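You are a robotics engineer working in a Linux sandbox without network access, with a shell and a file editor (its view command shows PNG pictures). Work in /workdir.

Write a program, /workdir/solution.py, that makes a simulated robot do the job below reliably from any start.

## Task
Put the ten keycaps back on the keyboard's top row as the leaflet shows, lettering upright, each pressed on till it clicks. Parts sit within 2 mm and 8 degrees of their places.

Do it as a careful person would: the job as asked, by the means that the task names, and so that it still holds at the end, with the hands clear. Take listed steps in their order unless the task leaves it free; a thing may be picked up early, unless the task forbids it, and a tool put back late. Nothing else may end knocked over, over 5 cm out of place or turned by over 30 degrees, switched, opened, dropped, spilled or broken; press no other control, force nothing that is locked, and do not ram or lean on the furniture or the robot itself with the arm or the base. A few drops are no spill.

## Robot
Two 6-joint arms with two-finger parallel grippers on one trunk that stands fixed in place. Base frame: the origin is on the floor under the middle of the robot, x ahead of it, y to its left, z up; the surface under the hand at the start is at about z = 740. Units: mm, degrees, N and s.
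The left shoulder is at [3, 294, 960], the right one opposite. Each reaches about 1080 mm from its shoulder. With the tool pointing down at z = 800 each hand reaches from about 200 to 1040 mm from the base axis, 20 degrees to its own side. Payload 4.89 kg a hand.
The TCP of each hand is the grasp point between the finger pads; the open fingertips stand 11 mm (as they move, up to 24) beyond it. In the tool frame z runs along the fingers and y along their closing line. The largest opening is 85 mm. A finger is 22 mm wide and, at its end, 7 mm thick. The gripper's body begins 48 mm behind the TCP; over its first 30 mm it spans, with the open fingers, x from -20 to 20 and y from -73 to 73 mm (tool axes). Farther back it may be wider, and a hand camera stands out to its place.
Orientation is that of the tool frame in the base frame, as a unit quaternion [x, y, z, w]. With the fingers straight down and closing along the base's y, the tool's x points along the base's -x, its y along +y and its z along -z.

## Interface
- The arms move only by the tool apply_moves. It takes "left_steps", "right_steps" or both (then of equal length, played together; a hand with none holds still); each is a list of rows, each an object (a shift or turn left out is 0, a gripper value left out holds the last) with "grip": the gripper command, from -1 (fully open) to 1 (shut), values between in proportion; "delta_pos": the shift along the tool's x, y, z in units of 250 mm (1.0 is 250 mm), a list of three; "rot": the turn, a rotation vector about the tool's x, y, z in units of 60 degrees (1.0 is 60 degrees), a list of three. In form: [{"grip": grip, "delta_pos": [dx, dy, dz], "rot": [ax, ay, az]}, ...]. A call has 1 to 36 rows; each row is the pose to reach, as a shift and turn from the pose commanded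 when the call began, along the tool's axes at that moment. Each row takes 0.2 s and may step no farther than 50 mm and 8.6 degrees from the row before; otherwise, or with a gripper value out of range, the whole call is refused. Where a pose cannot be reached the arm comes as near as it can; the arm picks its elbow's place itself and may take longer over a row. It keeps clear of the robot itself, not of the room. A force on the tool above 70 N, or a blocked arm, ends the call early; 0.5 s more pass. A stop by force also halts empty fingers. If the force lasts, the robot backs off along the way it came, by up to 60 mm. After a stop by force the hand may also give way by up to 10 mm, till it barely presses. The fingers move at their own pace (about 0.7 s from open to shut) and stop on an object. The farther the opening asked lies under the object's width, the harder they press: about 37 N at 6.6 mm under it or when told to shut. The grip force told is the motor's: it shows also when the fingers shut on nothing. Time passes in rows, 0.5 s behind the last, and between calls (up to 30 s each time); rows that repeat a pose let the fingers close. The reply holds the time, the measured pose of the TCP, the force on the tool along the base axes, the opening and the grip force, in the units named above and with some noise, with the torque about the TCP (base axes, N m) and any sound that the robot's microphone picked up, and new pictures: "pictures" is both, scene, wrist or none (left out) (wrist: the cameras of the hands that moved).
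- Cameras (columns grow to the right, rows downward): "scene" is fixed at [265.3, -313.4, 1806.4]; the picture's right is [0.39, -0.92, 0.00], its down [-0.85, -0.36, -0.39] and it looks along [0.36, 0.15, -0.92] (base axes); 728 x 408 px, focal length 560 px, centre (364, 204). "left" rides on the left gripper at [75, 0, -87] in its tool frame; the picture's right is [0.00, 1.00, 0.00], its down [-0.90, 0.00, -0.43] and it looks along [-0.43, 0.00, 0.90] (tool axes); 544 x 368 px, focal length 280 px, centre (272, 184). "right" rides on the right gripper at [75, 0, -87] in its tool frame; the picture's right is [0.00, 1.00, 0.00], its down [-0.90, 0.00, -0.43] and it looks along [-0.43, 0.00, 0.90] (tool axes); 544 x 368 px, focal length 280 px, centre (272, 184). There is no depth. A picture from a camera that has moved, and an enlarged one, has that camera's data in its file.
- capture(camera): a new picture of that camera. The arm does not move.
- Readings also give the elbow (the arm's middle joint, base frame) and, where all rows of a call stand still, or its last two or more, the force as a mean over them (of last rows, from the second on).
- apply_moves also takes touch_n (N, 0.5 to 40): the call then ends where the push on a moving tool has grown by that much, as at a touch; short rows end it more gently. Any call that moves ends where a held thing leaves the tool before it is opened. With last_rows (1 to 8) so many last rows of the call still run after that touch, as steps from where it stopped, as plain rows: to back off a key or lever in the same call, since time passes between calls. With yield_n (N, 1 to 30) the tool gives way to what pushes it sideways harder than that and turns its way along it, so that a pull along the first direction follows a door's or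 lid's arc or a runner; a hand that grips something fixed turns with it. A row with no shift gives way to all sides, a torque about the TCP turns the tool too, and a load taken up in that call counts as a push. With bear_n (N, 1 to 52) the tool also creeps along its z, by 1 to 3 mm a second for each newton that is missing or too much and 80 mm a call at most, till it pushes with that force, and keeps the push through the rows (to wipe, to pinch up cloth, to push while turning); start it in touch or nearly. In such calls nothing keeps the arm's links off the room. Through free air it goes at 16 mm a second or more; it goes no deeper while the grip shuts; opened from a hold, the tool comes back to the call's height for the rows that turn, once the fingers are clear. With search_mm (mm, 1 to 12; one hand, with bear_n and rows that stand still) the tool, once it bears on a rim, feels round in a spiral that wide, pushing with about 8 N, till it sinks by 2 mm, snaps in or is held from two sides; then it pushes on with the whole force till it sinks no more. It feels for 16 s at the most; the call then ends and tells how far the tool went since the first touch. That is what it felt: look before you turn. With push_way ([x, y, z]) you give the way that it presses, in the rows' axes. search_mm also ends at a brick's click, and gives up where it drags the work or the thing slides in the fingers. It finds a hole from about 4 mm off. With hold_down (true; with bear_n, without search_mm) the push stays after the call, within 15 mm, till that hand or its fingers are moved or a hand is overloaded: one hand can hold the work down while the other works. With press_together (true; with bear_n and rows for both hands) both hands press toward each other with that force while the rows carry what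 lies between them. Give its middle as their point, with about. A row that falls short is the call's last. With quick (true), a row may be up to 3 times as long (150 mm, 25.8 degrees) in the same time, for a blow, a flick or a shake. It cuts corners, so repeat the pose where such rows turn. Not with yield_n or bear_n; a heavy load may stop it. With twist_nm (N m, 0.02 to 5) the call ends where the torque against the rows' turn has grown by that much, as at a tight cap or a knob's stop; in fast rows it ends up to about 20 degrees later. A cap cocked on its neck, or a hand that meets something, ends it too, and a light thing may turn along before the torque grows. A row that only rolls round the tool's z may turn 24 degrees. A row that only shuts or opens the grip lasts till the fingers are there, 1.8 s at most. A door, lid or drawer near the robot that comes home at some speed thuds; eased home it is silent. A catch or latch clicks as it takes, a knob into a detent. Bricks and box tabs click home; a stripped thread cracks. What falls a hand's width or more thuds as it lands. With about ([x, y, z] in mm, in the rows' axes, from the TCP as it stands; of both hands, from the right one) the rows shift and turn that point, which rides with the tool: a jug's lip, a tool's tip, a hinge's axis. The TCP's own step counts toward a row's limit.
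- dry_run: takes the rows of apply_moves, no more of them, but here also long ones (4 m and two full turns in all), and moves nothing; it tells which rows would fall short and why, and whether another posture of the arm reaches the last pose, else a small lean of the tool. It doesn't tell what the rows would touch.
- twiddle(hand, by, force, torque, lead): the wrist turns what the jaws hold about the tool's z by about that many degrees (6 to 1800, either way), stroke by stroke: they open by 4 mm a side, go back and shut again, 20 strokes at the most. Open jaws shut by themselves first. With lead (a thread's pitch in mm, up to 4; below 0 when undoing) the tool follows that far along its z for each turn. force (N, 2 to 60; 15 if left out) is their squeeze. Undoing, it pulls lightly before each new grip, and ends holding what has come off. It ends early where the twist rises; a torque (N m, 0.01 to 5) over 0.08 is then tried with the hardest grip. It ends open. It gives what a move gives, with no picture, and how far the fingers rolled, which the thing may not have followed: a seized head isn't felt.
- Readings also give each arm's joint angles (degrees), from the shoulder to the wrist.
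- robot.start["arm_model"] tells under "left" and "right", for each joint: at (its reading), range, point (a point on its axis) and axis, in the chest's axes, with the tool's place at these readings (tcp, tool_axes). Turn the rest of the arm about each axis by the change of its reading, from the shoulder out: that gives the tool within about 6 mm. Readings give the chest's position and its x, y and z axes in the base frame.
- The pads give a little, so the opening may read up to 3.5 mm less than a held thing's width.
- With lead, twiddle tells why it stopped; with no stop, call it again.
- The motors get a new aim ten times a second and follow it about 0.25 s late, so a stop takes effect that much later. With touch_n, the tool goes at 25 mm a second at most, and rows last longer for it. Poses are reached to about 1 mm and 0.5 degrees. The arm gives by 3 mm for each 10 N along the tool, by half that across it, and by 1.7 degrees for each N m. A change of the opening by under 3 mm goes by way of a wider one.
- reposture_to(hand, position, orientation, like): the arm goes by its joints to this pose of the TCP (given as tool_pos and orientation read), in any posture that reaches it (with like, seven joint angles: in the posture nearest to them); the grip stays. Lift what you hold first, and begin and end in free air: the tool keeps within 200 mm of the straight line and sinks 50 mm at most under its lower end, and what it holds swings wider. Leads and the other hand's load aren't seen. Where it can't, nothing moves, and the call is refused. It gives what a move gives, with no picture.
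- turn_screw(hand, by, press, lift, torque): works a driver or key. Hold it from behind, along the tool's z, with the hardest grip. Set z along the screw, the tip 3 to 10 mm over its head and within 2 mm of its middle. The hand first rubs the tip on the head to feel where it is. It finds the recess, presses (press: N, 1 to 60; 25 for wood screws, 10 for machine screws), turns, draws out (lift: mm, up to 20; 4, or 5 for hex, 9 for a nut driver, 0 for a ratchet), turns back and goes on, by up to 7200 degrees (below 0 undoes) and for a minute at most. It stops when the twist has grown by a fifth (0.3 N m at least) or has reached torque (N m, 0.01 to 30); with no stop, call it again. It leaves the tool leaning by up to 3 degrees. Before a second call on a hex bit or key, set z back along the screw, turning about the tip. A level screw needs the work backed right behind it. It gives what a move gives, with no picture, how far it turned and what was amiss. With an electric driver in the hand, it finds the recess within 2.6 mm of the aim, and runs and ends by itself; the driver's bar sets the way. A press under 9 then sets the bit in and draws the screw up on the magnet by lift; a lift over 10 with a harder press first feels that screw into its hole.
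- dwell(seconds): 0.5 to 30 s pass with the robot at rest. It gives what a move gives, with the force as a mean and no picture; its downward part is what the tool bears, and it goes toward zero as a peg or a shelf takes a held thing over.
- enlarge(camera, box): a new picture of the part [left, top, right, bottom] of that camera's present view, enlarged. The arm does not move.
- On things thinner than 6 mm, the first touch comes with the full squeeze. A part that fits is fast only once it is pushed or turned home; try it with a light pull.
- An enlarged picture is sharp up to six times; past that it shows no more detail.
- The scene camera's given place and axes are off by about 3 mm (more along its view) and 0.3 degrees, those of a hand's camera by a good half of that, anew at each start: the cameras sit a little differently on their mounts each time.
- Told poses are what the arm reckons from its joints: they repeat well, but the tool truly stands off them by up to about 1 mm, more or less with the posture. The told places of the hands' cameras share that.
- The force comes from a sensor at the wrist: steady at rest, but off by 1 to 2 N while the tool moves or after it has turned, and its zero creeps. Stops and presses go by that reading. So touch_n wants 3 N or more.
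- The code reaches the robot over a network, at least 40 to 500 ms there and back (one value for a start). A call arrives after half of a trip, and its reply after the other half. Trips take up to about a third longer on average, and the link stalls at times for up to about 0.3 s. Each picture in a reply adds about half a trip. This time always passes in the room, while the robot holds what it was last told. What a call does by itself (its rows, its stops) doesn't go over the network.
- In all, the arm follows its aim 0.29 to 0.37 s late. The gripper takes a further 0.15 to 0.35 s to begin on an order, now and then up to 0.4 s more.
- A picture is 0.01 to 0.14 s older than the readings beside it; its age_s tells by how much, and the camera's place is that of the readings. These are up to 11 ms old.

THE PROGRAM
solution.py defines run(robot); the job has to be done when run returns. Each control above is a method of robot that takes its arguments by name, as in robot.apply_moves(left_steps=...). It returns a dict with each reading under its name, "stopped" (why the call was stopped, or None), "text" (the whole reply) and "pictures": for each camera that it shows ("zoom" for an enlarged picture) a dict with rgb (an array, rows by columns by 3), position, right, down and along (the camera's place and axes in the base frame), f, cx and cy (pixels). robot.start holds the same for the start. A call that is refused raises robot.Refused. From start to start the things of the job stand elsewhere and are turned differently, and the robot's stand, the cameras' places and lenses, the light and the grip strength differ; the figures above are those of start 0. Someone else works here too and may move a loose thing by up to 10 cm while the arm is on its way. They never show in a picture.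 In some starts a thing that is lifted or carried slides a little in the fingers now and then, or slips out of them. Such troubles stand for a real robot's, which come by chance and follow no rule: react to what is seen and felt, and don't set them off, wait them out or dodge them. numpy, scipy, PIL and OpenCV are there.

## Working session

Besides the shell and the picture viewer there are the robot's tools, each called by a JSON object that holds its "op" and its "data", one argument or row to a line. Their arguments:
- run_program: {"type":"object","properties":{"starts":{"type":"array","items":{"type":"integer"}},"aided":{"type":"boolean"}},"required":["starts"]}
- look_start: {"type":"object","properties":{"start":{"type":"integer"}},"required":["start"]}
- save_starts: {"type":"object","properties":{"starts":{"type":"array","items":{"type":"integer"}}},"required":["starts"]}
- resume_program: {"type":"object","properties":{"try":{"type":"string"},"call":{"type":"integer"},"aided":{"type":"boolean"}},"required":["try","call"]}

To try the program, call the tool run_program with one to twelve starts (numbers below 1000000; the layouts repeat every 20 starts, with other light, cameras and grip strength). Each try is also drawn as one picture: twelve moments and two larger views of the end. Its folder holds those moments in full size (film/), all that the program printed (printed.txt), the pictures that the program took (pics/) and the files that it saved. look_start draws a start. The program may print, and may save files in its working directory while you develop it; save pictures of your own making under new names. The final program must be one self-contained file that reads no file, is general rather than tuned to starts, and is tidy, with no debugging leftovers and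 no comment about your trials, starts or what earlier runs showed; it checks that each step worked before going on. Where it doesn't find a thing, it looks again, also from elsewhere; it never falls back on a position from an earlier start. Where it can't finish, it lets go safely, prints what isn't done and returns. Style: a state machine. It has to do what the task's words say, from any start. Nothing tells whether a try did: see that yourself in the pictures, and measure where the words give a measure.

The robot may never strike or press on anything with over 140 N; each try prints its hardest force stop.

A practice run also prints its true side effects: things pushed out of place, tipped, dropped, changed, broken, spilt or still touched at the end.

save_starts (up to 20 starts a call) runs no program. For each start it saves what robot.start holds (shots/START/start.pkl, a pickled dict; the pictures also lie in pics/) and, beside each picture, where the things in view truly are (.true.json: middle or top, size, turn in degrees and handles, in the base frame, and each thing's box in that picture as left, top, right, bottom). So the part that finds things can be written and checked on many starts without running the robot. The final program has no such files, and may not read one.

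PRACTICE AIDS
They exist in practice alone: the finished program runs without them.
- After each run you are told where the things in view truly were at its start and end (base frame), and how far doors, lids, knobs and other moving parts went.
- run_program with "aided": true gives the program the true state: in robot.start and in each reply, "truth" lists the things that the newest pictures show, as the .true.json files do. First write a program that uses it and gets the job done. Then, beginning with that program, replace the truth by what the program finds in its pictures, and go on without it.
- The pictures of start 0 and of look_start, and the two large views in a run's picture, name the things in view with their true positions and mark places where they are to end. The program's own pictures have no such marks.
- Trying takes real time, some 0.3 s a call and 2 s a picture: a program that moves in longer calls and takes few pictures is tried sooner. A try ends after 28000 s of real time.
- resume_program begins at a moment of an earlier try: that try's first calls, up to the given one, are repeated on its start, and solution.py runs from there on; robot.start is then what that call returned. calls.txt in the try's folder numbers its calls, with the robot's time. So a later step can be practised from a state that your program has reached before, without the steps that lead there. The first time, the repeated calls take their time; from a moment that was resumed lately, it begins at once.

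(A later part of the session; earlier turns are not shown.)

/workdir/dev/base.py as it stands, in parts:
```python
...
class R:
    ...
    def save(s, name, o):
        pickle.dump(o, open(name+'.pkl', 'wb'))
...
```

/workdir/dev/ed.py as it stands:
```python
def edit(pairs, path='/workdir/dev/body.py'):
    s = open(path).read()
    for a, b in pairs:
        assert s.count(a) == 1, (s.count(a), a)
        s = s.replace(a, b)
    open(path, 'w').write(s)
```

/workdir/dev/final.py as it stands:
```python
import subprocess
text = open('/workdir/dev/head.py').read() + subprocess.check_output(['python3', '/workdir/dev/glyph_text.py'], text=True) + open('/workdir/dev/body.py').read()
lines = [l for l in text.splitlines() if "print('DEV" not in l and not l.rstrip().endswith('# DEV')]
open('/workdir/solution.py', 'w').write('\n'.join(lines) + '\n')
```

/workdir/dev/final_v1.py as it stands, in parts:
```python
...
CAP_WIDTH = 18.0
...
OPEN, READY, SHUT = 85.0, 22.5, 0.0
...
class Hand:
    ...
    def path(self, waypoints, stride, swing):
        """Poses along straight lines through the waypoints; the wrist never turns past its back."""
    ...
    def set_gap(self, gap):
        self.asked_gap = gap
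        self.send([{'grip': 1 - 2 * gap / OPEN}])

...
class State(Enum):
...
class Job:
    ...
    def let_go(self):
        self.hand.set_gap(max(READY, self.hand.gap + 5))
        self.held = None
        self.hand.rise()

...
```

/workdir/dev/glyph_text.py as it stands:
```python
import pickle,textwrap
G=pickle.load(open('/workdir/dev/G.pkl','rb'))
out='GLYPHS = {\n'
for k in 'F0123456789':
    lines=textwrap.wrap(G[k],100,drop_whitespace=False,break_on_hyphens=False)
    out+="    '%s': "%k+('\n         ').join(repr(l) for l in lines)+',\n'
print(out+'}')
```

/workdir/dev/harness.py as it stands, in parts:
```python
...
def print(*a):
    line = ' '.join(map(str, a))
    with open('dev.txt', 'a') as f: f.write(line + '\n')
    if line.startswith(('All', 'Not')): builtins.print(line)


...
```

{"op": "run_program", "data": {
  "starts": [0,5,7],
  "aided": true
}}

```text
start 0: the program ran to its end; ended at 655 s after 420 calls; force stops 0; side effects: none; picture: runs/030_start0/film.png
truly, at the start (base frame, mm): function one keycap middle [559.0, -124.0, 745.0], turned -163.0 degrees; function two keycap middle [487.0, -397.0, 745.0], turned 40.0 degrees; function three keycap middle [797.0, -360.0, 745.0], turned 147.0 degrees; function four keycap middle [800.0, -11.0, 745.0], turned -79.0 degrees; function five keycap middle [785.0, -319.0, 745.0], turned -109.0 degrees; function six keycap middle [872.0, 211.0, 745.0], turned 179.0 degrees; function seven keycap middle [709.0, 95.0, 745.0], turned -162.0 degrees; function eight keycap middle [657.0, -546.0, 745.0], turned -176.0 degrees; function nine keycap middle [858.0, -462.0, 745.0], turned 29.0 degrees; function ten keycap middle [821.0, 123.0, 745.0], turned 125.0 degrees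; grey keycap tray middle [665.0, -387.0, 744.0], turned -90.0 degrees; black keycap tray middle [635.0, 199.0, 744.0], turned -91.0 degrees; metal keyboard middle [680.0, -115.0, 755.0], turned -90.0 degrees; latte mug middle [990.0, -525.0, 807.0], turned -60.0 degrees; leaflet middle [931.0, -131.0, 873.0], turned -90.0 degrees
truly, at the end (base frame, mm): function one keycap middle [730.0, -19.0, 765.0], turned -90.0 degrees; function two keycap middle [730.0, -38.0, 765.0], turned -89.0 degrees; function three keycap middle [730.0, -58.0, 765.0], turned -90.0 degrees; function four keycap middle [730.0, -77.0, 765.0], turned -90.0 degrees; function five keycap middle [730.0, -105.0, 765.0], turned -90.0 degrees; function six keycap middle [731.0, -124.0, 765.0], turned -89.0 degrees; function seven keycap middle [731.0, -143.0, 765.0], turned -90.0 degrees; function eight keycap middle [731.0, -162.0, 765.0], turned -90.0 degrees; function nine keycap middle [731.0, -191.0, 765.0], turned -90.0 degrees; function ten keycap middle [731.0, -210.0, 765.0], turned -90.0 degrees; grey keycap tray middle [665.0, -387.0, 744.0], turned -90.0 degrees; black keycap tray middle [635.0, 199.0, 744.0], turned -91.0 degrees; metal keyboard middle [678.0, -115.0, 755.0], turned -90.0 degrees
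All ten keycaps are seated.

start 5: the program ran to its end; ended at 557 s after 400 calls; force stops 0; side effects: none; picture: runs/030_start5/film.png
truly, at the start (base frame, mm): function one keycap middle [436.0, 167.0, 745.0], turned -70.0 degrees; function two keycap middle [495.0, -472.0, 745.0], turned -9.0 degrees; function three keycap middle [786.0, -105.0, 745.0], turned -107.0 degrees; function four keycap middle [743.0, -353.0, 745.0], turned 85.0 degrees; function five keycap middle [571.0, -507.0, 745.0], turned -169.0 degrees; function six keycap middle [661.0, 204.0, 749.0], turned -14.0 degrees; function seven keycap middle [624.0, 232.0, 749.0], turned -121.0 degrees; function eight keycap middle [385.0, -189.0, 745.0], turned -2.0 degrees; function nine keycap middle [633.0, -454.0, 745.0], turned 10.0 degrees; function ten keycap middle [728.0, 190.0, 749.0], turned 88.0 degrees; grey keycap tray middle [615.0, -337.0, 744.0], turned -90.0 degrees; metal keyboard middle [630.0, -65.0, 755.0], turned -90.0 degrees; black keycap tray middle [666.0, 241.0, 744.0], turned -73.0 degrees; latte mug middle [940.0, -475.0, 807.0], turned -60.0 degrees
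truly, at the end (base frame, mm): function one keycap middle [682.0, 30.0, 765.0], turned -90.0 degrees; function two keycap middle [682.0, 11.0, 765.0], turned -90.0 degrees; function three keycap middle [682.0, -8.0, 765.0], turned -90.0 degrees; function four keycap middle [682.0, -27.0, 765.0], turned -90.0 degrees; function five keycap middle [682.0, -56.0, 765.0], turned -90.0 degrees; function six keycap middle [682.0, -75.0, 765.0], turned -90.0 degrees; function seven keycap middle [682.0, -94.0, 765.0], turned -90.0 degrees; function eight keycap middle [682.0, -113.0, 765.0], turned -90.0 degrees; function nine keycap middle [682.0, -141.0, 765.0], turned -90.0 degrees; function ten keycap middle [682.0, -160.0, 765.0], turned -90.0 degrees; grey keycap tray middle [615.0, -337.0, 744.0], turned -90.0 degrees; black keycap tray middle [666.0, 241.0, 744.0], turned -73.0 degrees; metal keyboard middle [629.0, -65.0, 755.0], turned -90.0 degrees
All ten keycaps are seated.

start 7: the program ran to its end; ended at 534 s after 385 calls; force stops 0; side effects: none; picture: runs/030_start7/film.png
truly, at the start (base frame, mm): function one keycap middle [711.0, 282.0, 749.0], turned -116.0 degrees; function two keycap middle [734.0, -45.0, 745.0], turned 82.0 degrees; function three keycap middle [807.0, -413.0, 745.0], turned -67.0 degrees; function four keycap middle [413.0, -179.0, 745.0], turned 3.0 degrees; function five keycap middle [546.0, -405.0, 749.0], turned -50.0 degrees; function six keycap middle [746.0, 222.0, 749.0], turned -6.0 degrees; function seven keycap middle [790.0, 108.0, 745.0], turned 122.0 degrees; function eight keycap middle [519.0, -171.0, 745.0], turned 12.0 degrees; function nine keycap middle [436.0, 22.0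, 745.0], turned 38.0 degrees; function ten keycap middle [498.0, -112.0, 745.0], turned 62.0 degrees; black keycap tray middle [695.0, 236.0, 744.0], turned -99.0 degrees; grey keycap tray middle [522.0, -357.0, 744.0], turned -78.0 degrees; metal keyboard middle [630.0, -65.0, 755.0], turned -90.0 degrees; leaflet middle [894.0, -164.0, 873.0], turned -88.0 degrees; latte mug middle [940.0, -475.0, 807.0], turned -60.0 degrees; calculator middle [920.0, 355.0, 750.0], turned -78.0 degrees
truly, at the end (base frame, mm): function one keycap middle [682.0, 30.0, 765.0], turned -90.0 degrees; function two keycap middle [682.0, 11.0, 765.0], turned -89.0 degrees; function three keycap middle [682.0, -8.0, 765.0], turned -90.0 degrees; function four keycap middle [682.0, -27.0, 765.0], turned -90.0 degrees; function five keycap middle [682.0, -55.0, 765.0], turned -89.0 degrees; function six keycap middle [682.0, -74.0, 765.0], turned -90.0 degrees; function seven keycap middle [682.0, -93.0, 765.0], turned -90.0 degrees; function eight keycap middle [682.0, -112.0, 765.0], turned -90.0 degrees; function nine keycap middle [682.0, -141.0, 765.0], turned -90.0 degrees; function ten keycap middle [682.0, -160.0, 765.0], turned -90.0 degrees; grey keycap tray middle [522.0, -357.0, 744.0], turned -78.0 degrees; black keycap tray middle [695.0, 236.0, 744.0], turned -99.0 degrees; metal keyboard middle [629.0, -65.0, 755.0], turned -90.0 degrees
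All ten keycaps are seated.
```

```bash
cd /workdir && grep -v "skim\|blob\|grasps" runs/030_start0/dev.txt | awk '/DEV (SEAT|VERIFY|PRESS)/{on=1} /DEV CHOOSE/{on=0} on||/KB/' | cut -c1-150 | head -190
```

```text
DEV KB CHOOSE None left [{'centre': [680.0, -115.0, 755.0], 'yaw': -90.0}]
DEV KB CHOOSE 10 left [{'centre': [680.0, -115.0, 755.0], 'yaw': -90.0}]
DEV KB SEAT 10 right [{'centre': [680.0, -115.0, 755.0], 'yaw': -90.0}]
DEV SEAT 10 right t None call 131
DEV   held [-3.21 -0.64 15.96] [-0.004  0.005 -1.   ] 0.0 0.996
DEV     F [ 732.4 -205.4  799.6] [-0.4, -0.5, 1.7] 17.3
DEV    right 194.9 [ 732.6 -205.9  786.6] [0.3, 0.1, 0.3] 17.3 stopped in row 20 (right hand): the force on the tool changed by as much as was asked; 
DEV     F [ 732.6 -205.9  786.6] [0.3, 0.1, 0.3] 17.3
DEV   pushed [-0.06 -0.09 -0.08  0.05 -0.07  0.17] True False
DEV     F [ 732.6 -205.9  786.6] [0.5, 0.2, -0.5] 22.3
DEV KB VERIFY 10 right [{'centre': [680.0, -115.0, 755.0], 'yaw': -90.0}]
DEV VERIFY 10 right t 198.2 call 137
DEV   verify [ 0.3  -0.28 -0.03 -0.34  0.1   0.07] True
F10 is seated.
DEV KB CHOOSE 10 right [{'centre': [680.0, -115.0, 755.0], 'yaw': -90.0}]
DEV KB SEAT 9 right [{'centre': [680.0, -115.0, 755.0], 'yaw': -90.0}]
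DEV SEAT 9 right t None call 153
DEV     F [ 732.7 -186.4  798.8] [0.7, -0.7, 1.6] 17.6
DEV   held [-4.44 -0.73 15.52] [ 0.01  -0.009 -1.   ] -0.4 0.995
DEV     F [ 732.6 -186.3  798.7] [0.4, -0.1, 1.9] 17.6
DEV    right 235.7 [ 732.5 -186.5  785.4] [-0.1, -1.2, -0.4] 17.6 stopped in row 20 (right hand): the force on the tool changed by as much as was aske
DEV     F [ 732.5 -186.5  785.4] [-0.1, -1.2, -0.4] 17.6
DEV   pushed [ 0.44 -0.14 -0.53  0.12 -0.47  0.02] True False
DEV     F [ 732.6 -185.7  785. ] [0.0, -0.1, 0.0] 22.3
DEV KB VERIFY 9 right [{'centre': [679.0, -115.0, 755.0], 'yaw': -90.0}]
DEV VERIFY 9 right t 239.1 call 159
DEV   verify [ 0.26 -0.73 -0.54 -0.17 -0.41 -0.22] True
F9 is seated.
DEV KB CHOOSE 9 right [{'centre': [679.0, -115.0, 755.0], 'yaw': -90.0}]
DEV KB SEAT 8 right [{'centre': [679.0, -115.0, 755.0], 'yaw': -90.0}]
DEV SEAT 8 right t None call 174
DEV     F [ 731.4 -159.6  799.6] [-0.7, -0.2, -0.5] 17.3
DEV   held [ 3.06  0.03 16.1 ] [ 0.001 -0.018 -1.   ] 179.7 0.993
DEV     F [ 731.2 -158.9  799.8] [-0.3, -0.5, -1.0] 17.3
DEV    right 273.9 [ 731.5 -158.7  786.3] [0.2, -0.3, 1.0] 17.3 stopped in row 21 (right hand): the force on the tool changed by as much as was asked;
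DEV     F [ 731.5 -158.7  786.3] [0.2, -0.3, 1.0] 17.3
DEV   pushed [-0.25  0.21 -0.52  0.04  0.14 -0.17] True False
DEV     F [ 731.9 -158.8  786.3] [1.4, 0.1, -0.2] 22.0
DEV KB VERIFY 8 right [{'centre': [679.0, -115.0, 755.0], 'yaw': -90.0}]
DEV VERIFY 8 right t 277.1 call 180
DEV   verify [-0.02  0.04 -0.43 -0.46  0.03 -0.32] True
F8 is seated.
DEV KB CHOOSE 8 right [{'centre': [679.0, -115.0, 755.0], 'yaw': -90.0}]
DEV KB CHOOSE 7 left [{'centre': [679.0, -115.0, 755.0], 'yaw': -90.0}]
DEV KB SEAT 7 right [{'centre': [679.0, -115.0, 755.0], 'yaw': -90.0}]
DEV SEAT 7 right t None call 213
DEV     F [ 731.1 -139.7  798.5] [-0.4, 0.2, -0.5] 17.6
DEV   held [ 3.38  0.26 15.3 ] [-0.003 -0.006 -1.   ] -179.9 0.993
DEV     F [ 732.2 -139.3  799.9] [0.0, -0.2, -0.5] 17.6
DEV    right 349.7 [ 731.8 -138.9  785.4] [0.5, 0.8, 0.6] 17.3 stopped in row 21 (right hand): the force on the tool changed by as much as was asked; 
DEV     F [ 731.8 -138.9  785.4] [0.5, 0.8, 0.6] 17.3
DEV   pushed [-0.54 -0.1  -0.43 -0.11  0.22 -0.1 ] True False
DEV     F [ 732.3 -139.   785.5] [2.4, 0.9, 0.3] 22.3
DEV KB VERIFY 7 right [{'centre': [679.0, -115.0, 755.0], 'yaw': -90.0}]
DEV VERIFY 7 right t 352.8 call 219
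DEV   verify [-0.29 -0.45 -0.22 -0.45  0.25 -0.07] True
F7 is seated.
DEV KB CHOOSE 7 right [{'centre': [679.0, -115.0, 755.0], 'yaw': -90.0}]
DEV KB SEAT 6 left [{'centre': [679.0, -115.0, 755.0], 'yaw': -90.0}]
DEV SEAT 6 left t None call 235
DEV     F [ 732.2 -119.5  799.2] [0.2, -3.3, -3.3] 17.3
DEV   held [ 5.16 -0.4  15.22] [ 0.01  -0.002 -1.   ] 180.0 0.998
DEV     F [ 732.1 -118.9  798.2] [0.0, -3.4, -3.4] 17.3
DEV    left 393.7 [ 732.3 -118.9  785.5] [1.5, -0.4, 0.3] 17.3 stopped in row 20 (left hand): the force on the tool changed by as much as was asked; t
DEV     F [ 732.3 -118.9  785.5] [1.5, -0.4, 0.3] 17.3
DEV   pushed [ 0.24  0.53  0.08 -0.05 -0.15  0.23] True False
DEV     F [ 732.4 -118.2  785.8] [3.1, 0.1, 1.0] 22.3
DEV KB VERIFY 6 left [{'centre': [679.0, -115.0, 755.0], 'yaw': -90.0}]
DEV VERIFY 6 left t 397.2 call 241
DEV   verify [ 0.03 -0.15 -0.03 -0.36  0.38  0.38] True
F6 is seated.
DEV KB CHOOSE 6 left [{'centre': [679.0, -115.0, 755.0], 'yaw': -90.0}]
DEV KB SEAT 5 right [{'centre': [679.0, -115.0, 755.0], 'yaw': -90.0}]
DEV SEAT 5 right t None call 257
DEV     F [731.8 -99.2 799.3] [0.3, 0.6, -0.9] 17.3
DEV   held [ 4.74  0.03 15.95] [ 0.014 -0.013 -1.   ] 179.9 0.996
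DEV     F [ 732.  -100.   799.4] [-0.4, 0.7, -0.7] 17.3
DEV    right 436.1 [731.6 -99.1 786.4] [1.6, -0.5, 1.2] 17.3 stopped in row 20 (right hand): the force on the tool changed by as much as was asked; th
DEV     F [731.6 -99.1 786.4] [1.6, -0.5, 1.2] 17.3
DEV   pushed [-0.7   0.08  0.22  0.05 -0.02 -0.  ] True False
DEV     F [ 732.1 -100.3  786.2] [0.6, -0.2, -0.6] 22.3
DEV KB VERIFY 5 right [{'centre': [679.0, -115.0, 755.0], 'yaw': -90.0}]
DEV VERIFY 5 right t 439.8 call 263
DEV   verify [-0.15 -0.13 -0.34 -0.12  0.27 -0.28] True
F5 is seated.
DEV KB CHOOSE 5 right [{'centre': [679.0, -115.0, 755.0], 'yaw': -90.0}]
DEV KB CHOOSE 4 left [{'centre': [679.0, -115.0, 755.0], 'yaw': -90.0}]
DEV KB SEAT 4 right [{'centre': [679.0, -115.0, 755.0], 'yaw': -90.0}]
DEV SEAT 4 right t None call 295
DEV     F [731.7 -72.  798.7] [0.0, -0.9, 1.5] 17.3
DEV   held [-4.51 -0.56 15.75] [ 0.005  0.003 -1.   ] -0.2 0.997
DEV     F [731.6 -72.2 798.8] [-0.1, -0.3, 1.0] 17.3
DEV    right 512.8 [732.  -72.6 785.8] [0.5, -0.5, 0.0] 17.3 stopped in row 20 (right hand): the force on the tool changed by as much as was asked; th
DEV     F [732.  -72.6 785.8] [0.5, -0.5, 0.0] 17.3
DEV   pushed [ 0.17  0.15 -0.12 -0.33  0.19  0.07] True False
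DEV     F [732.2 -72.6 786. ] [1.1, 0.0, 0.0] 22.0
DEV KB VERIFY 4 right [{'centre': [679.0, -115.0, 755.0], 'yaw': -90.0}]
DEV VERIFY 4 right t 516.4 call 301
DEV   verify [ 0.2  -0.15 -0.41  0.19 -0.35  0.07] True
F4 is seated.
DEV KB CHOOSE 4 right [{'centre': [679.0, -115.0, 755.0], 'yaw': -90.0}]
DEV KB SEAT 3 right [{'centre': [679.0, -115.0, 755.0], 'yaw': -90.0}]
DEV SEAT 3 right t None call 316
DEV     F [731.  -53.4 799.5] [-0.3, 1.0, -1.5] 17.3
DEV   held [ 3.69  0.18 16.  ] [ 0.004 -0.01  -1.   ] -180.0 0.996
DEV     F [732.2 -52.9 799.4] [-0.5, 0.9, -1.5] 17.3
DEV    right 552.0 [731.5 -53.1 786. ] [0.0, 0.0, 1.5] 17.3 stopped in row 20 (right hand): the force on the tool changed by as much as was asked; the
DEV     F [731.5 -53.1 786. ] [0.0, 0.0, 1.5] 17.3
DEV   pushed [-0.36  0.02 -0.2  -0.08  0.09  0.15] True False
DEV     F [731.6 -53.1 786. ] [0.4, 0.6, 0.3] 22.0
DEV KB VERIFY 3 right [{'centre': [679.0, -115.0, 755.0], 'yaw': -90.0}]
DEV VERIFY 3 right t 555.4 call 322
DEV   verify [-0.6  -0.38  0.13 -0.23  0.15  0.16] True
F3 is seated.
DEV KB CHOOSE 3 right [{'centre': [679.0, -115.0, 755.0], 'yaw': -90.0}]
DEV KB SEAT 2 right [{'centre': [679.0, -115.0, 755.0], 'yaw': -90.0}]
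DEV SEAT 2 right t None call 337
DEV     F [730.8 -34.2 798.8] [0.1, 0.0, 2.6] 17.6
DEV   held [-4.62 -0.24 16.2 ] [ 0.005  0.013 -1.   ] 0.6 0.997
DEV     F [730.9 -34.1 798.9] [0.3, -0.1, 1.8] 17.6
DEV    right 590.3 [731.  -34.2 785.9] [-0.2, -0.3, 1.8] 17.3 stopped in row 19 (right hand): the force on the tool changed by as much as was asked; t
DEV     F [731.  -34.2 785.9] [-0.2, -0.3, 1.8] 17.3
DEV   pushed [-0.18  0.35 -0.03 -0.35 -0.04  0.1 ] True False
DEV     F [731.  -34.7 785.7] [0.1, 0.1, -0.3] 22.0
DEV KB VERIFY 2 right [{'centre': [678.0, -115.0, 755.0], 'yaw': -90.0}]
DEV VERIFY 2 right t 593.7 call 343
DEV   verify [-0.76 -0.61 -0.04  0.04 -0.12  0.54] True
F2 is seated.
DEV KB CHOOSE 2 right [{'centre': [678.0, -115.0, 755.0], 'yaw': -90.0}]
DEV KB SEAT 1 right [{'centre': [678.0, -115.0, 755.0], 'yaw': -90.0}]
DEV SEAT 1 right t None call 357
DEV     F [730.4 -13.2 798.8] [0.0, 0.6, -0.4] 17.3
DEV   held [ 4.29 -0.1  15.54] [ 0.012 -0.007 -1.   ] 180.0 0.998
DEV     F [730.1 -14.6 797.7] [0.8, 0.7, -0.5] 17.3
DEV    right 625.3 [730.4 -14.2 785.4] [0.3, 0.7, 1.2] 17.3 stopped in row 19 (right hand): the force on the tool changed by as much as was asked; the
DEV     F [730.4 -14.2 785.4] [0.3, 0.7, 1.2] 17.3
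DEV   pushed [ 0.09  0.27 -0.03  0.01  0.27 -0.25] True False
DEV     F [730.4 -14.2 785.4] [0.4, -0.1, 0.3] 22.3
DEV KB VERIFY 1 right [{'centre': [678.0, -115.0, 755.0], 'yaw': -90.0}]
DEV VERIFY 1 right t 628.9 call 363
DEV   verify [-0.24 -0.76 -0.13 -0.55  0.77  0.08] True
F1 is seated.
DEV KB CHOOSE 1 right [{'centre': [678.0, -115.0, 755.0], 'yaw': -90.0}]
DEV KB FINISH 1 right [{'centre': [678.0, -115.0, 755.0], 'yaw': -90.0}]
```

```bash
cd /workdir && grep -n "" runs/030_start0/calls.txt | awk -F: '$1>225 && $1<245' | cut -c1-200; cat > solution.py <<'EOF'
import numpy as np
from PIL import Image
def run(robot):
    s = 'right'
    def show(tag, r):
        print(tag, r['time_s'], r[f'{s}_tool_pos'], r[f'{s}_wrist_force'], r[f'{s}_finger_gap'], r[f'{s}_grasp_force'])
    show('start', robot.start)
    show('dwell', robot.dwell(seconds=1))
    for gap in (21, 25, 29):
        r = robot.apply_moves(right_steps=[{'grip': 1 - 2 * gap / 85}])
        show(gap, r)
        show('dwell', robot.dwell(seconds=1))
        r = robot.enlarge(camera='right', box=[172, 120, 372, 255])
        Image.fromarray(r['pictures']['zoom']['rgb']).save(f'g{gap}.png')
        r = robot.capture(camera='scene')
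        print([(t['centre'], t['yaw']) for t in r['truth'] if 'keyboard' in t['name']])
EOF
```

```text
226:226 341.9 s capture
227:227 343.4 s apply_moves
228:228 343.5 s enlarge
229:229 344.9 s apply_moves
230:230 349.7 s apply_moves
231:231 351.1 s apply_moves
232:232 352.8 s apply_moves
233:233 353.0 s capture
234:234 353.2 s enlarge
235:235 353.6 s capture
236:236 357.8 s apply_moves
237:237 358.0 s dry_run
238:238 362.0 s apply_moves
239:239 362.1 s enlarge
240:240 362.8 s dry_run
241:241 363.9 s apply_moves
242:242 366.7 s apply_moves
243:243 370.3 s apply_moves
244:244 371.7 s apply_moves
```

{"op": "resume_program", "data": {
  "try": "runs/030_start0",
  "call": 230,
  "aided": true
}}

```text
start 0: the program ran to its end; ended at 362 s after 13 calls; force stops 0; side effects: kb board is still touched; picture: runs/031_start0/film.png
truly, at the start (base frame, mm): function one keycap middle [559.0, -124.0, 745.0], turned -163.0 degrees; function two keycap middle [487.0, -397.0, 745.0], turned 40.0 degrees; function three keycap middle [797.0, -360.0, 745.0], turned 147.0 degrees; function four keycap middle [800.0, -11.0, 745.0], turned -79.0 degrees; function five keycap middle [785.0, -319.0, 745.0], turned -109.0 degrees; function six keycap middle [872.0, 211.0, 745.0], turned 179.0 degrees; function seven keycap middle [709.0, 95.0, 745.0], turned -162.0 degrees; function eight keycap middle [657.0, -546.0, 745.0], turned -176.0 degrees; function nine keycap middle [858.0, -462.0, 745.0], turned 29.0 degrees; function ten keycap middle [821.0, 123.0, 745.0], turned 125.0 degrees; grey keycap tray middle [665.0, -387.0, 744.0], turned -90.0 degrees; black keycap tray middle [635.0, 199.0, 744.0], turned -91.0 degrees; metal keyboard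 middle [680.0, -115.0, 755.0], turned -90.0 degrees; latte mug middle [990.0, -525.0, 807.0], turned -60.0 degrees; leaflet middle [931.0, -131.0, 873.0], turned -90.0 degrees
truly, at the end (base frame, mm): function one keycap middle [559.0, -124.0, 745.0], turned -163.0 degrees; function three keycap middle [797.0, -360.0, 745.0], turned 147.0 degrees; function four keycap middle [800.0, -11.0, 745.0], turned -79.0 degrees; function five keycap middle [785.0, -319.0, 745.0], turned -109.0 degrees; function six keycap middle [872.0, 211.0, 745.0], turned 179.0 degrees; function seven keycap middle [732.0, -144.0, 765.0], turned -90.0 degrees; function eight keycap middle [732.0, -163.0, 765.0], turned -90.0 degrees; function nine keycap middle [732.0, -192.0, 765.0], turned -90.0 degrees; function ten keycap middle [732.0, -211.0, 765.0], turned -90.0 degrees; metal keyboard middle [679.0, -115.0, 755.0], turned -90.0 degrees; leaflet middle [931.0, -131.0, 873.0], turned -90.0 degrees; grey keycap tray middle [665.0, -387.0, 744.0], turned -90.0 degrees; black keycap tray middle [635.0, 199.0, 744.0], turned -91.0 degrees
start 349.7 [731.7, -139.1, 785.0] [0.5, 0.8, 0.6] 17.3 23.3
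dwell 351.3 [731.7, -139.1, 785.0] [-0.2, 1.0, 0.5] 17.6 23.4
21 352.7 [731.7, -139.1, 785.0] [-0.1, 0.4, 0.4] 20.3 0.0
dwell 354.4 [731.7, -139.1, 785.0] [-0.3, 0.4, 0.6] 20.3 0.1
[([679.0, -115.0, 755.0], -90.0)]
25 356.2 [732.3, -139.1, 785.6] [2.5, 0.0, 0.5] 24.5 0.0
dwell 357.9 [732.2, -139.1, 785.6] [2.3, -0.2, 0.4] 24.5 0.1
[([679.0, -115.0, 755.0], -90.0)]
29 359.6 [732.8, -139.1, 785.4] [2.0, -0.2, 0.8] 29.5 0.0
dwell 361.3 [732.8, -139.1, 785.4] [2.3, 0.0, 1.0] 29.5 0.0
[([679.0, -115.0, 755.0], -90.0)]
```

```bash
cd /workdir && cat > dev/e_final2.py <<'EOF'
import sys; sys.path.insert(0,'/workdir/dev')
from ed import edit
edit([
("""    def let_go(self):
        self.hand.set_gap(max(READY, self.hand.gap + 5))
""", """    def let_go(self, room=READY - CAP_WIDTH):
        self.hand.set_gap(max(self.hand.gap, CAP_WIDTH) + room)
"""),
("""            self.let_go()
            return State.VERIFY
""", """            self.let_go(room=3.0)       # any wider, a finger would push against the next row of keys
            return State.VERIFY
"""),
])
EOF
python3 dev/e_final2.py && python3 dev/final.py && python3 -m py_compile solution.py && diff dev/final_v1.py solution.py; cp solution.py dev/final_v2.py
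```

```text
751,752c751,752
<     def let_go(self):
<         self.hand.set_gap(max(READY, self.hand.gap + 5))
---
>     def let_go(self, room=READY - CAP_WIDTH):
>         self.hand.set_gap(max(self.hand.gap, CAP_WIDTH) + room)
1085c1085
<             self.let_go()
---
>             self.let_go(room=3.0)       # any wider, a finger would push against the next row of keys
```

{"op": "run_program", "data": {
  "starts": [210,211,212,213,214,215,216,217,218,219]
}}

```text
start 210: the program ran to its end; ended at 523 s after 349 calls; force stops 0; side effects: none; picture: runs/032_start210/film.png
truly, at the start (base frame, mm): function one keycap middle [531.0, 49.0, 745.0], turned 48.0 degrees; function two keycap middle [580.0, -110.0, 745.0], turned 146.0 degrees; function three keycap middle [552.0, -59.0, 745.0], turned 62.0 degrees; function four keycap middle [872.0, -287.0, 745.0], turned -149.0 degrees; function five keycap middle [800.0, -274.0, 745.0], turned 18.0 degrees; function six keycap middle [558.0, 107.0, 745.0], turned -117.0 degrees; function seven keycap middle [706.0, 192.0, 749.0], turned -50.0 degrees; function eight keycap middle [525.0, -411.0, 745.0], turned -39.0 degrees; function nine keycap middle [717.0, -431.0, 745.0], turned -18.0 degrees; function ten keycap middle [542.0, 190.0, 745.0], turned 84.0 degrees; grey keycap tray middle [665.0, -287.0, 744.0], turned -90.0 degrees; black keycap tray middle [669.0, 248.0, 744.0], turned -93.0 degrees; leaflet middle [896.0, 9.0, 873.0], turned -87.0 degrees; metal keyboard middle [680.0, -15.0, 755.0], turned -90.0 degrees; latte mug middle [990.0, -425.0, 807.0], turned -60.0 degrees; calculator middle [970.0, 405.0, 750.0], turned -78.0 degrees
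truly, at the end (base frame, mm): function one keycap middle [732.0, 80.0, 765.0], turned -90.0 degrees; function two keycap middle [732.0, 61.0, 765.0], turned -91.0 degrees; function three keycap middle [732.0, 42.0, 765.0], turned -90.0 degrees; function four keycap middle [732.0, 23.0, 765.0], turned -89.0 degrees; function five keycap middle [732.0, -6.0, 765.0], turned -89.0 degrees; function six keycap middle [732.0, -25.0, 765.0], turned -90.0 degrees; function seven keycap middle [732.0, -44.0, 765.0], turned -90.0 degrees; function eight keycap middle [732.0, -63.0, 765.0], turned -90.0 degrees; function nine keycap middle [732.0, -91.0, 765.0], turned -90.0 degrees; function ten keycap middle [732.0, -110.0, 765.0], turned -90.0 degrees; grey keycap tray middle [665.0, -287.0, 744.0], turned -90.0 degrees; black keycap tray middle [669.0, 248.0, 744.0], turned -93.0 degrees
F10 is seated.
F9 is seated.
F8 is seated.
F7 is seated.
F6 is seated.
F5 is seated.
F4 is seated.
F3 is seated.
F2 is seated.
F1 is seated.
All ten keycaps are seated.

start 211: the program ran to its end; ended at 606 s after 382 calls; force stops 0; side effects: none; picture: runs/032_start211/film.png
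truly, at the start (base frame, mm): function one keycap middle [567.0, -30.0, 745.0], turned 109.0 degrees; function two keycap middle [516.0, -230.0, 745.0], turned -23.0 degrees; function three keycap middle [907.0, -464.0, 745.0], turned -29.0 degrees; function four keycap middle [693.0, -376.0, 749.0], turned 149.0 degrees; function five keycap middle [719.0, -508.0, 745.0], turned -72.0 degrees; function six keycap middle [836.0, 154.0, 749.0], turned -133.0 degrees; function seven keycap middle [610.0, 22.0, 745.0], turned 178.0 degrees; function eight keycap middle [847.0, -60.0, 745.0], turned 62.0 degrees; function nine keycap middle [738.0, -557.0, 745.0], turned 149.0 degrees; function ten keycap middle [680.0, 224.0, 749.0], turned -124.0 degrees; metal keyboard middle [730.0, -115.0, 755.0], turned -90.0 degrees; grey keycap tray middle [738.0, -382.0, 744.0], turned -92.0 degrees; black keycap tray middle [763.0, 179.0, 744.0], turned -73.0 degrees
truly, at the end (base frame, mm): function one keycap middle [782.0, -20.0, 765.0], turned -90.0 degrees; function two keycap middle [782.0, -39.0, 765.0], turned -90.0 degrees; function three keycap middle [782.0, -58.0, 765.0], turned -90.0 degrees; function four keycap middle [781.0, -77.0, 765.0], turned -90.0 degrees; function five keycap middle [781.0, -106.0, 765.0], turned -90.0 degrees; function six keycap middle [781.0, -125.0, 765.0], turned -90.0 degrees; function seven keycap middle [781.0, -144.0, 765.0], turned -90.0 degrees; function eight keycap middle [781.0, -163.0, 765.0], turned -90.0 degrees; function nine keycap middle [781.0, -192.0, 765.0], turned -90.0 degrees; function ten keycap middle [781.0, -211.0, 765.0], turned -90.0 degrees; grey keycap tray middle [738.0, -382.0, 744.0], turned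 -92.0 degrees
F10 is seated.
F9 is seated.
F8 is seated.
F7 is seated.
F6 is seated.
F5 is seated.
F4 is seated.
F3 is seated.
F2 is seated.
F1 is seated.
All ten keycaps are seated.

start 212: the program ran to its end; ended at 662 s after 359 calls; force stops 0; side effects: none; picture: runs/032_start212/film.png
truly, at the start (base frame, mm): function one keycap middle [752.0, 240.0, 745.0], turned 120.0 degrees; function two keycap middle [747.0, -221.0, 745.0], turned 138.0 degrees; function three keycap middle [724.0, -265.0, 745.0], turned -91.0 degrees; function four keycap middle [803.0, -453.0, 745.0], turned 72.0 degrees; function five keycap middle [468.0, -203.0, 745.0], turned -169.0 degrees; function six keycap middle [492.0, 158.0, 745.0], turned -59.0 degrees; function seven keycap middle [420.0, -118.0, 745.0], turned 115.0 degrees; function eight keycap middle [474.0, -133.0, 745.0], turned 55.0 degrees; function nine keycap middle [560.0, -506.0, 745.0], turned 58.0 degrees; function ten keycap middle [502.0, -10.0, 745.0], turned -20.0 degrees; grey keycap tray middle [615.0, -387.0, 744.0], turned -90.0 degrees; black keycap tray middle [615.0, 157.0, 744.0], turned -90.0 degrees; latte mug middle [940.0, -525.0, 807.0], turned -60.0 degrees; metal keyboard middle [630.0, -115.0, 755.0], turned -90.0 degrees; leaflet middle [922.0, -140.0, 873.0], turned -90.0 degrees
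truly, at the end (base frame, mm): function one keycap middle [683.0, -20.0, 765.0], turned -90.0 degrees; function two keycap middle [683.0, -39.0, 765.0], turned -90.0 degrees; function three keycap middle [683.0, -58.0, 765.0], turned -90.0 degrees; function four keycap middle [683.0, -77.0, 765.0], turned -90.0 degrees; function five keycap middle [682.0, -106.0, 765.0], turned -90.0 degrees; function six keycap middle [682.0, -125.0, 765.0], turned -90.0 degrees; function seven keycap middle [682.0, -144.0, 765.0], turned -90.0 degrees; function eight keycap middle [682.0, -163.0, 765.0], turned -90.0 degrees; function nine keycap middle [682.0, -192.0, 765.0], turned -90.0 degrees; function ten keycap middle [682.0, -211.0, 765.0], turned -90.0 degrees; grey keycap tray middle [615.0, -387.0, 744.0], turned -90.0 degrees; metal keyboard middle [629.0, -115.0, 755.0], turned -90.0 degrees; black keycap tray middle [615.0, 157.0, 744.0], turned -90.0 degrees
F10 is seated.
F9 is seated.
F8 is seated.
F7 is seated.
F6 is seated.
F5 is seated.
F4 is seated.
F3 is seated.
F2 is seated.
F1 is seated.
All ten keycaps are seated.

start 213: the program ran to its end; ended at 537 s after 353 calls; force stops 0; side effects: none; picture: runs/032_start213/film.png
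truly, at the start (base frame, mm): function one keycap middle [427.0, 153.0, 745.0], turned -140.0 degrees; function two keycap middle [692.0, -18.0, 745.0], turned 108.0 degrees; function three keycap middle [697.0, -111.0, 745.0], turned -14.0 degrees; function four keycap middle [716.0, -152.0, 745.0], turned -137.0 degrees; function five keycap middle [419.0, -97.0, 745.0], turned -19.0 degrees; function six keycap middle [424.0, 21.0, 745.0], turned 40.0 degrees; function seven keycap middle [477.0, 166.0, 745.0], turned 1.0 degrees; function eight keycap middle [566.0, -455.0, 745.0], turned 159.0 degrees; function nine keycap middle [642.0, -219.0, 749.0], turned -5.0 degrees; function ten keycap middle [668.0, 349.0, 749.0], turned 94.0 degrees; grey keycap tray middle [580.0, -285.0, 744.0], turned -96.0 degrees; black keycap tray middle [651.0, 293.0, 744.0], turned -94.0 degrees; latte mug middle [890.0, -425.0, 807.0], turned -60.0 degrees; metal keyboard middle [580.0, -15.0, 755.0], turned -90.0 degrees; leaflet middle [859.0, -37.0, 873.0], turned -95.0 degrees
truly, at the end (base frame, mm): function one keycap middle [632.0, 80.0, 765.0], turned -90.0 degrees; function two keycap middle [632.0, 61.0, 765.0], turned -90.0 degrees; function three keycap middle [632.0, 42.0, 765.0], turned -91.0 degrees; function four keycap middle [632.0, 23.0, 765.0], turned -91.0 degrees; function five keycap middle [632.0, -5.0, 765.0], turned -91.0 degrees; function six keycap middle [632.0, -24.0, 765.0], turned -90.0 degrees; function seven keycap middle [632.0, -44.0, 765.0], turned -90.0 degrees; function eight keycap middle [632.0, -63.0, 765.0], turned -90.0 degrees; function nine keycap middle [632.0, -91.0, 765.0], turned -91.0 degrees; function ten keycap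 middle [632.0, -110.0, 765.0], turned -90.0 degrees; grey keycap tray middle [580.0, -285.0, 744.0], turned -96.0 degrees; black keycap tray middle [651.0, 293.0, 744.0], turned -94.0 degrees; metal keyboard middle [579.0, -15.0, 755.0], turned -90.0 degrees
F10 is seated.
F9 is seated.
F8 is seated.
F7 is seated.
F6 is seated.
F5 is seated.
F4 is seated.
F3 is seated.
F2 is seated.
F1 is seated.
All ten keycaps are seated.

start 214: the program ran to its end; ended at 909 s after 807 calls; force stops 0; side effects: none; picture: runs/032_start214/film.png
truly, at the start (base frame, mm): function one keycap middle [361.0, 38.0, 745.0], turned 77.0 degrees; function two keycap middle [728.0, -75.0, 745.0], turned 51.0 degrees; function three keycap middle [622.0, -500.0, 745.0], turned 100.0 degrees; function four keycap middle [503.0, -190.0, 745.0], turned 77.0 degrees; function five keycap middle [742.0, -238.0, 745.0], turned -16.0 degrees; function six keycap middle [602.0, 315.0, 749.0], turned -70.0 degrees; function seven keycap middle [552.0, 254.0, 749.0], turned 54.0 degrees; function eight keycap middle [392.0, -234.0, 745.0], turned -48.0 degrees; function nine keycap middle [832.0, -320.0, 745.0], turned -130.0 degrees; function ten keycap middle [500.0, -17.0, 745.0], turned 105.0 degrees; black keycap tray middle [623.0, 246.0, 744.0], turned -109.0 degrees; grey keycap tray middle [615.0, -337.0, 744.0], turned -90.0 degrees; metal keyboard middle [630.0, -65.0, 755.0], turned -90.0 degrees; leaflet middle [875.0, 24.0, 873.0], turned -95.0 degrees; latte mug middle [940.0, -475.0, 807.0], turned -60.0 degrees
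truly, at the end (base frame, mm): function one keycap middle [682.0, 30.0, 765.0], turned -90.0 degrees; function two keycap middle [682.0, 11.0, 765.0], turned -90.0 degrees; function three keycap middle [682.0, -8.0, 765.0], turned -90.0 degrees; function four keycap middle [682.0, -27.0, 765.0], turned -90.0 degrees; function five keycap middle [682.0, -56.0, 765.0], turned -90.0 degrees; function six keycap middle [682.0, -75.0, 765.0], turned -91.0 degrees; function seven keycap middle [682.0, -94.0, 765.0], turned -90.0 degrees; function eight keycap middle [682.0, -113.0, 765.0], turned -90.0 degrees; function nine keycap middle [870.0, -258.0, 745.0], turned -133.0 degrees; function ten keycap middle [682.0, -160.0, 765.0], turned -90.0 degrees; grey keycap tray middle [615.0, -337.0, 744.0], turned -90.0 degrees; black keycap tray middle [623.0, 246.0, 744.0], turned -109.0 degrees; metal keyboard middle [629.0, -65.0, 755.0], turned -90.0 degrees
F10 is seated.
F9 was not found.
F8 is seated.
F7 is seated.
F6 is seated.
CARRY was interrupted: stopped in row 3 (right hand): the held thing left the tool; the commanded pose is now the measured one
F5 has slipped out of the fingers.
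F5 is seated.
F4 is seated.
F3 is seated.
F2 is seated.
F1 is seated.
F9 was not found.
Not done: F9 not seated.

start 215: the program ran to its end; ended at 668 s after 364 calls; force stops 0; side effects: none; picture: runs/032_start215/film.png
truly, at the start (base frame, mm): function one keycap middle [713.0, 157.0, 745.0], turned -27.0 degrees; function two keycap middle [382.0, -219.0, 745.0], turned -87.0 degrees; function three keycap middle [707.0, -164.0, 745.0], turned -79.0 degrees; function four keycap middle [687.0, -63.0, 745.0], turned -96.0 degrees; function five keycap middle [672.0, -487.0, 745.0], turned 42.0 degrees; function six keycap middle [514.0, 275.0, 749.0], turned 126.0 degrees; function seven keycap middle [438.0, -52.0, 745.0], turned -22.0 degrees; function eight keycap middle [423.0, -94.0, 745.0], turned -12.0 degrees; function nine keycap middle [710.0, -104.0, 745.0], turned -97.0 degrees; function ten keycap middle [703.0, 60.0, 745.0], turned -149.0 degrees; black keycap tray middle [509.0, 207.0, 744.0], turned -76.0 degrees; grey keycap tray middle [565.0, -337.0, 744.0], turned -90.0 degrees; metal keyboard middle [580.0, -65.0, 755.0], turned -90.0 degrees; leaflet middle [847.0, -10.0, 873.0], turned -93.0 degrees
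truly, at the end (base frame, mm): function one keycap middle [632.0, 31.0, 765.0], turned -90.0 degrees; function two keycap middle [632.0, 11.0, 765.0], turned -90.0 degrees; function three keycap middle [632.0, -8.0, 765.0], turned -90.0 degrees; function four keycap middle [632.0, -27.0, 765.0], turned -89.0 degrees; function five keycap middle [632.0, -55.0, 765.0], turned -90.0 degrees; function six keycap middle [632.0, -74.0, 765.0], turned -90.0 degrees; function seven keycap middle [632.0, -93.0, 765.0], turned -90.0 degrees; function eight keycap middle [632.0, -112.0, 765.0], turned -90.0 degrees; function nine keycap middle [632.0, -141.0, 765.0], turned -90.0 degrees; function ten keycap middle [632.0, -160.0, 765.0], turned -89.0 degrees; grey keycap tray middle [565.0, -337.0, 744.0], turned -90.0 degrees; black keycap tray middle [509.0, 207.0, 744.0], turned -76.0 degrees; metal keyboard middle [579.0, -65.0, 755.0], turned -90.0 degrees
F10 is seated.
F9 is seated.
F8 is seated.
F7 is seated.
F6 is seated.
F5 is seated.
F4 is seated.
F3 is seated.
F2 is seated.
F1 is seated.
All ten keycaps are seated.

start 216: the program ran to its end; ended at 871 s after 531 calls; force stops 0; side effects: none; picture: runs/032_start216/film.png
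truly, at the start (base frame, mm): function one keycap middle [807.0, 368.0, 745.0], turned 167.0 degrees; function two keycap middle [552.0, 20.0, 745.0], turned -172.0 degrees; function three keycap middle [513.0, -20.0, 745.0], turned 86.0 degrees; function four keycap middle [630.0, -313.0, 749.0], turned -87.0 degrees; function five keycap middle [520.0, -201.0, 745.0], turned 61.0 degrees; function six keycap middle [413.0, 35.0, 745.0], turned -121.0 degrees; function seven keycap middle [716.0, 231.0, 749.0], turned 86.0 degrees; function eight keycap middle [799.0, -2.0, 745.0], turned 29.0 degrees; function nine keycap middle [647.0, -464.0, 745.0], turned -173.0 degrees; function ten keycap middle [907.0, 184.0, 745.0], turned -93.0 degrees; black keycap tray middle [671.0, 216.0, 744.0], turned -86.0 degrees; grey keycap tray middle [660.0, -333.0, 744.0], turned -87.0 degrees; metal keyboard middle [680.0, -65.0, 755.0], turned -90.0 degrees; leaflet middle [952.0, -90.0, 873.0], turned -84.0 degrees
truly, at the end (base frame, mm): function one keycap middle [733.0, 30.0, 765.0], turned -90.0 degrees; function two keycap middle [733.0, 11.0, 765.0], turned -90.0 degrees; function three keycap middle [733.0, -8.0, 765.0], turned -90.0 degrees; function four keycap middle [733.0, -27.0, 765.0], turned -90.0 degrees; function five keycap middle [733.0, -55.0, 765.0], turned -90.0 degrees; function six keycap middle [733.0, -74.0, 765.0], turned -90.0 degrees; function seven keycap middle [733.0, -93.0, 765.0], turned -91.0 degrees; function eight keycap middle [733.0, -113.0, 765.0], turned -91.0 degrees; function nine keycap middle [733.0, -141.0, 765.0], turned -90.0 degrees; function ten keycap middle [733.0, -160.0, 765.0], turned -90.0 degrees; grey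 keycap tray middle [660.0, -333.0, 744.0], turned -87.0 degrees; black keycap tray middle [671.0, 216.0, 744.0], turned -86.0 degrees; metal keyboard middle [680.0, -65.0, 755.0], turned -90.0 degrees
F10 is seated.
F9 is seated.
CARRY was interrupted: stopped in row 8 (left hand): the held thing left the tool; the commanded pose is now the measured one
F8 has slipped out of the fingers.
F8 is seated.
F7 is seated.
F6 is seated.
F5 is seated.
F4 is seated.
F3 is seated.
CARRY was interrupted: stopped in row 8 (left hand): the held thing left the tool; the commanded pose is now the measured one
F2 has slipped out of the fingers.
F2 is seated.
F1 is seated.
All ten keycaps are seated.

start 217: the program ran to its end; ended at 513 s after 338 calls; force stops 0; side effects: none; picture: runs/032_start217/film.png
truly, at the start (base frame, mm): function one keycap middle [379.0, 149.0, 745.0], turned -86.0 degrees; function two keycap middle [800.0, -257.0, 745.0], turned -131.0 degrees; function three keycap middle [389.0, -132.0, 745.0], turned -90.0 degrees; function four keycap middle [728.0, -162.0, 745.0], turned 109.0 degrees; function five keycap middle [802.0, -356.0, 745.0], turned 27.0 degrees; function six keycap middle [548.0, 381.0, 745.0], turned -89.0 degrees; function seven keycap middle [449.0, 347.0, 745.0], turned 64.0 degrees; function eight keycap middle [521.0, 9.0, 745.0], turned -130.0 degrees; function nine keycap middle [727.0, -445.0, 745.0], turned 9.0 degrees; function ten keycap middle [751.0, -33.0, 745.0], turned -130.0 degrees; black keycap tray middle [615.0, 257.0, 744.0], turned -90.0 degrees; grey keycap tray middle [615.0, -287.0, 744.0], turned -90.0 degrees; metal keyboard middle [630.0, -15.0, 755.0], turned -90.0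 degrees; latte mug middle [940.0, -425.0, 807.0], turned -60.0 degrees; leaflet middle [893.0, 25.0, 873.0], turned -90.0 degrees
truly, at the end (base frame, mm): function one keycap middle [681.0, 80.0, 765.0], turned -90.0 degrees; function two keycap middle [681.0, 61.0, 765.0], turned -90.0 degrees; function three keycap middle [681.0, 42.0, 765.0], turned -90.0 degrees; function four keycap middle [681.0, 23.0, 765.0], turned -90.0 degrees; function five keycap middle [681.0, -6.0, 765.0], turned -90.0 degrees; function six keycap middle [681.0, -25.0, 765.0], turned -90.0 degrees; function seven keycap middle [681.0, -44.0, 765.0], turned -90.0 degrees; function eight keycap middle [681.0, -63.0, 765.0], turned -89.0 degrees; function nine keycap middle [681.0, -91.0, 765.0], turned -90.0 degrees; function ten keycap middle [681.0, -110.0, 765.0], turned -90.0 degrees; grey keycap tray middle [615.0, -287.0, 744.0], turned -90.0 degrees; black keycap tray middle [615.0, 257.0, 744.0], turned -90.0 degrees
F10 is seated.
F9 is seated.
F8 is seated.
F7 is seated.
F6 is seated.
F5 is seated.
F4 is seated.
F3 is seated.
F2 is seated.
F1 is seated.
All ten keycaps are seated.

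start 218: the program ran to its end; ended at 675 s after 373 calls; force stops 0; side effects: none; picture: runs/032_start218/film.png
truly, at the start (base frame, mm): function one keycap middle [448.0, 216.0, 745.0], turned 109.0 degrees; function two keycap middle [414.0, -154.0, 745.0], turned 93.0 degrees; function three keycap middle [528.0, -322.0, 749.0], turned 145.0 degrees; function four keycap middle [699.0, -179.0, 745.0], turned 43.0 degrees; function five keycap middle [761.0, -238.0, 745.0], turned -22.0 degrees; function six keycap middle [757.0, 319.0, 745.0], turned -1.0 degrees; function seven keycap middle [688.0, 45.0, 745.0], turned -171.0 degrees; function eight keycap middle [537.0, -493.0, 745.0], turned 138.0 degrees; function nine keycap middle [701.0, -45.0, 745.0], turned 151.0 degrees; function ten keycap middle [632.0, 179.0, 749.0], turned -17.0 degrees; grey keycap tray middle [565.0, -330.0, 744.0], turned -91.0 degrees; black keycap tray middle [578.0, 199.0, 744.0], turned -85.0 degrees; metal keyboard middle [580.0, -65.0, 755.0], turned -90.0 degrees; latte mug middle [890.0, -475.0, 807.0], turned -60.0 degrees; leaflet middle [846.0, 20.0, 873.0], turned -93.0 degrees
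truly, at the end (base frame, mm): function one keycap middle [633.0, 30.0, 765.0], turned -90.0 degrees; function two keycap middle [633.0, 11.0, 765.0], turned -90.0 degrees; function three keycap middle [633.0, -8.0, 765.0], turned -90.0 degrees; function four keycap middle [633.0, -27.0, 765.0], turned -90.0 degrees; function five keycap middle [633.0, -55.0, 765.0], turned -90.0 degrees; function six keycap middle [633.0, -75.0, 765.0], turned -90.0 degrees; function seven keycap middle [633.0, -94.0, 765.0], turned -90.0 degrees; function eight keycap middle [633.0, -113.0, 765.0], turned -90.0 degrees; function nine keycap middle [633.0, -141.0, 765.0], turned -90.0 degrees; function ten keycap middle [633.0, -160.0, 765.0], turned -90.0 degrees; grey keycap tray middle [565.0, -330.0, 744.0], turned -91.0 degrees; black keycap tray middle [578.0, 199.0, 744.0], turned -85.0 degrees; metal keyboard middle [580.0, -65.0, 755.0], turned -90.0 degrees
F10 is seated.
F9 is seated.
F8 is seated.
F7 is seated.
F6 is seated.
F5 is seated.
F4 is seated.
F3 is seated.
F2 is seated.
F1 is seated.
All ten keycaps are seated.

start 219: the program ran to its end; ended at 516 s after 332 calls; force stops 0; side effects: none; picture: runs/032_start219/film.png
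truly, at the start (base frame, mm): function one keycap middle [587.0, 475.0, 745.0], turned -92.0 degrees; function two keycap middle [391.0, -98.0, 745.0], turned 135.0 degrees; function three keycap middle [546.0, -383.0, 745.0], turned -155.0 degrees; function four keycap middle [760.0, -248.0, 745.0], turned -9.0 degrees; function five keycap middle [686.0, -7.0, 745.0], turned -18.0 degrees; function six keycap middle [432.0, 101.0, 745.0], turned 153.0 degrees; function seven keycap middle [699.0, 230.0, 745.0], turned -24.0 degrees; function eight keycap middle [444.0, -295.0, 745.0], turned -83.0 degrees; function nine keycap middle [694.0, 122.0, 745.0], turned -115.0 degrees; function ten keycap middle [700.0, 175.0, 745.0], turned -94.0 degrees; black keycap tray middle [565.0, 307.0, 744.0], turned -90.0 degrees; grey keycap tray middle [565.0, -237.0, 744.0], turned -90.0 degrees; metal keyboard middle [580.0, 35.0, 755.0], turned -90.0 degrees; calculator middle [870.0, 455.0, 750.0], turned -78.0 degrees
truly, at the end (base frame, mm): function one keycap middle [632.0, 131.0, 765.0], turned -89.0 degrees; function two keycap middle [632.0, 111.0, 765.0], turned -90.0 degrees; function three keycap middle [632.0, 92.0, 765.0], turned -90.0 degrees; function four keycap middle [632.0, 73.0, 765.0], turned -90.0 degrees; function five keycap middle [632.0, 45.0, 765.0], turned -90.0 degrees; function six keycap middle [632.0, 26.0, 765.0], turned -90.0 degrees; function seven keycap middle [632.0, 7.0, 765.0], turned -90.0 degrees; function eight keycap middle [632.0, -12.0, 765.0], turned -90.0 degrees; function nine keycap middle [633.0, -41.0, 765.0], turned -90.0 degrees; function ten keycap middle [633.0, -60.0, 765.0], turned -90.0 degrees; black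 keycap tray middle [565.0, 307.0, 744.0], turned -90.0 degrees; grey keycap tray middle [565.0, -237.0, 744.0], turned -90.0 degrees
F10 is seated.
F9 is seated.
F8 is seated.
F7 is seated.
F6 is seated.
F5 is seated.
F4 is seated.
F3 is seated.
F2 is seated.
F1 is seated.
All ten keycaps are seated.
```

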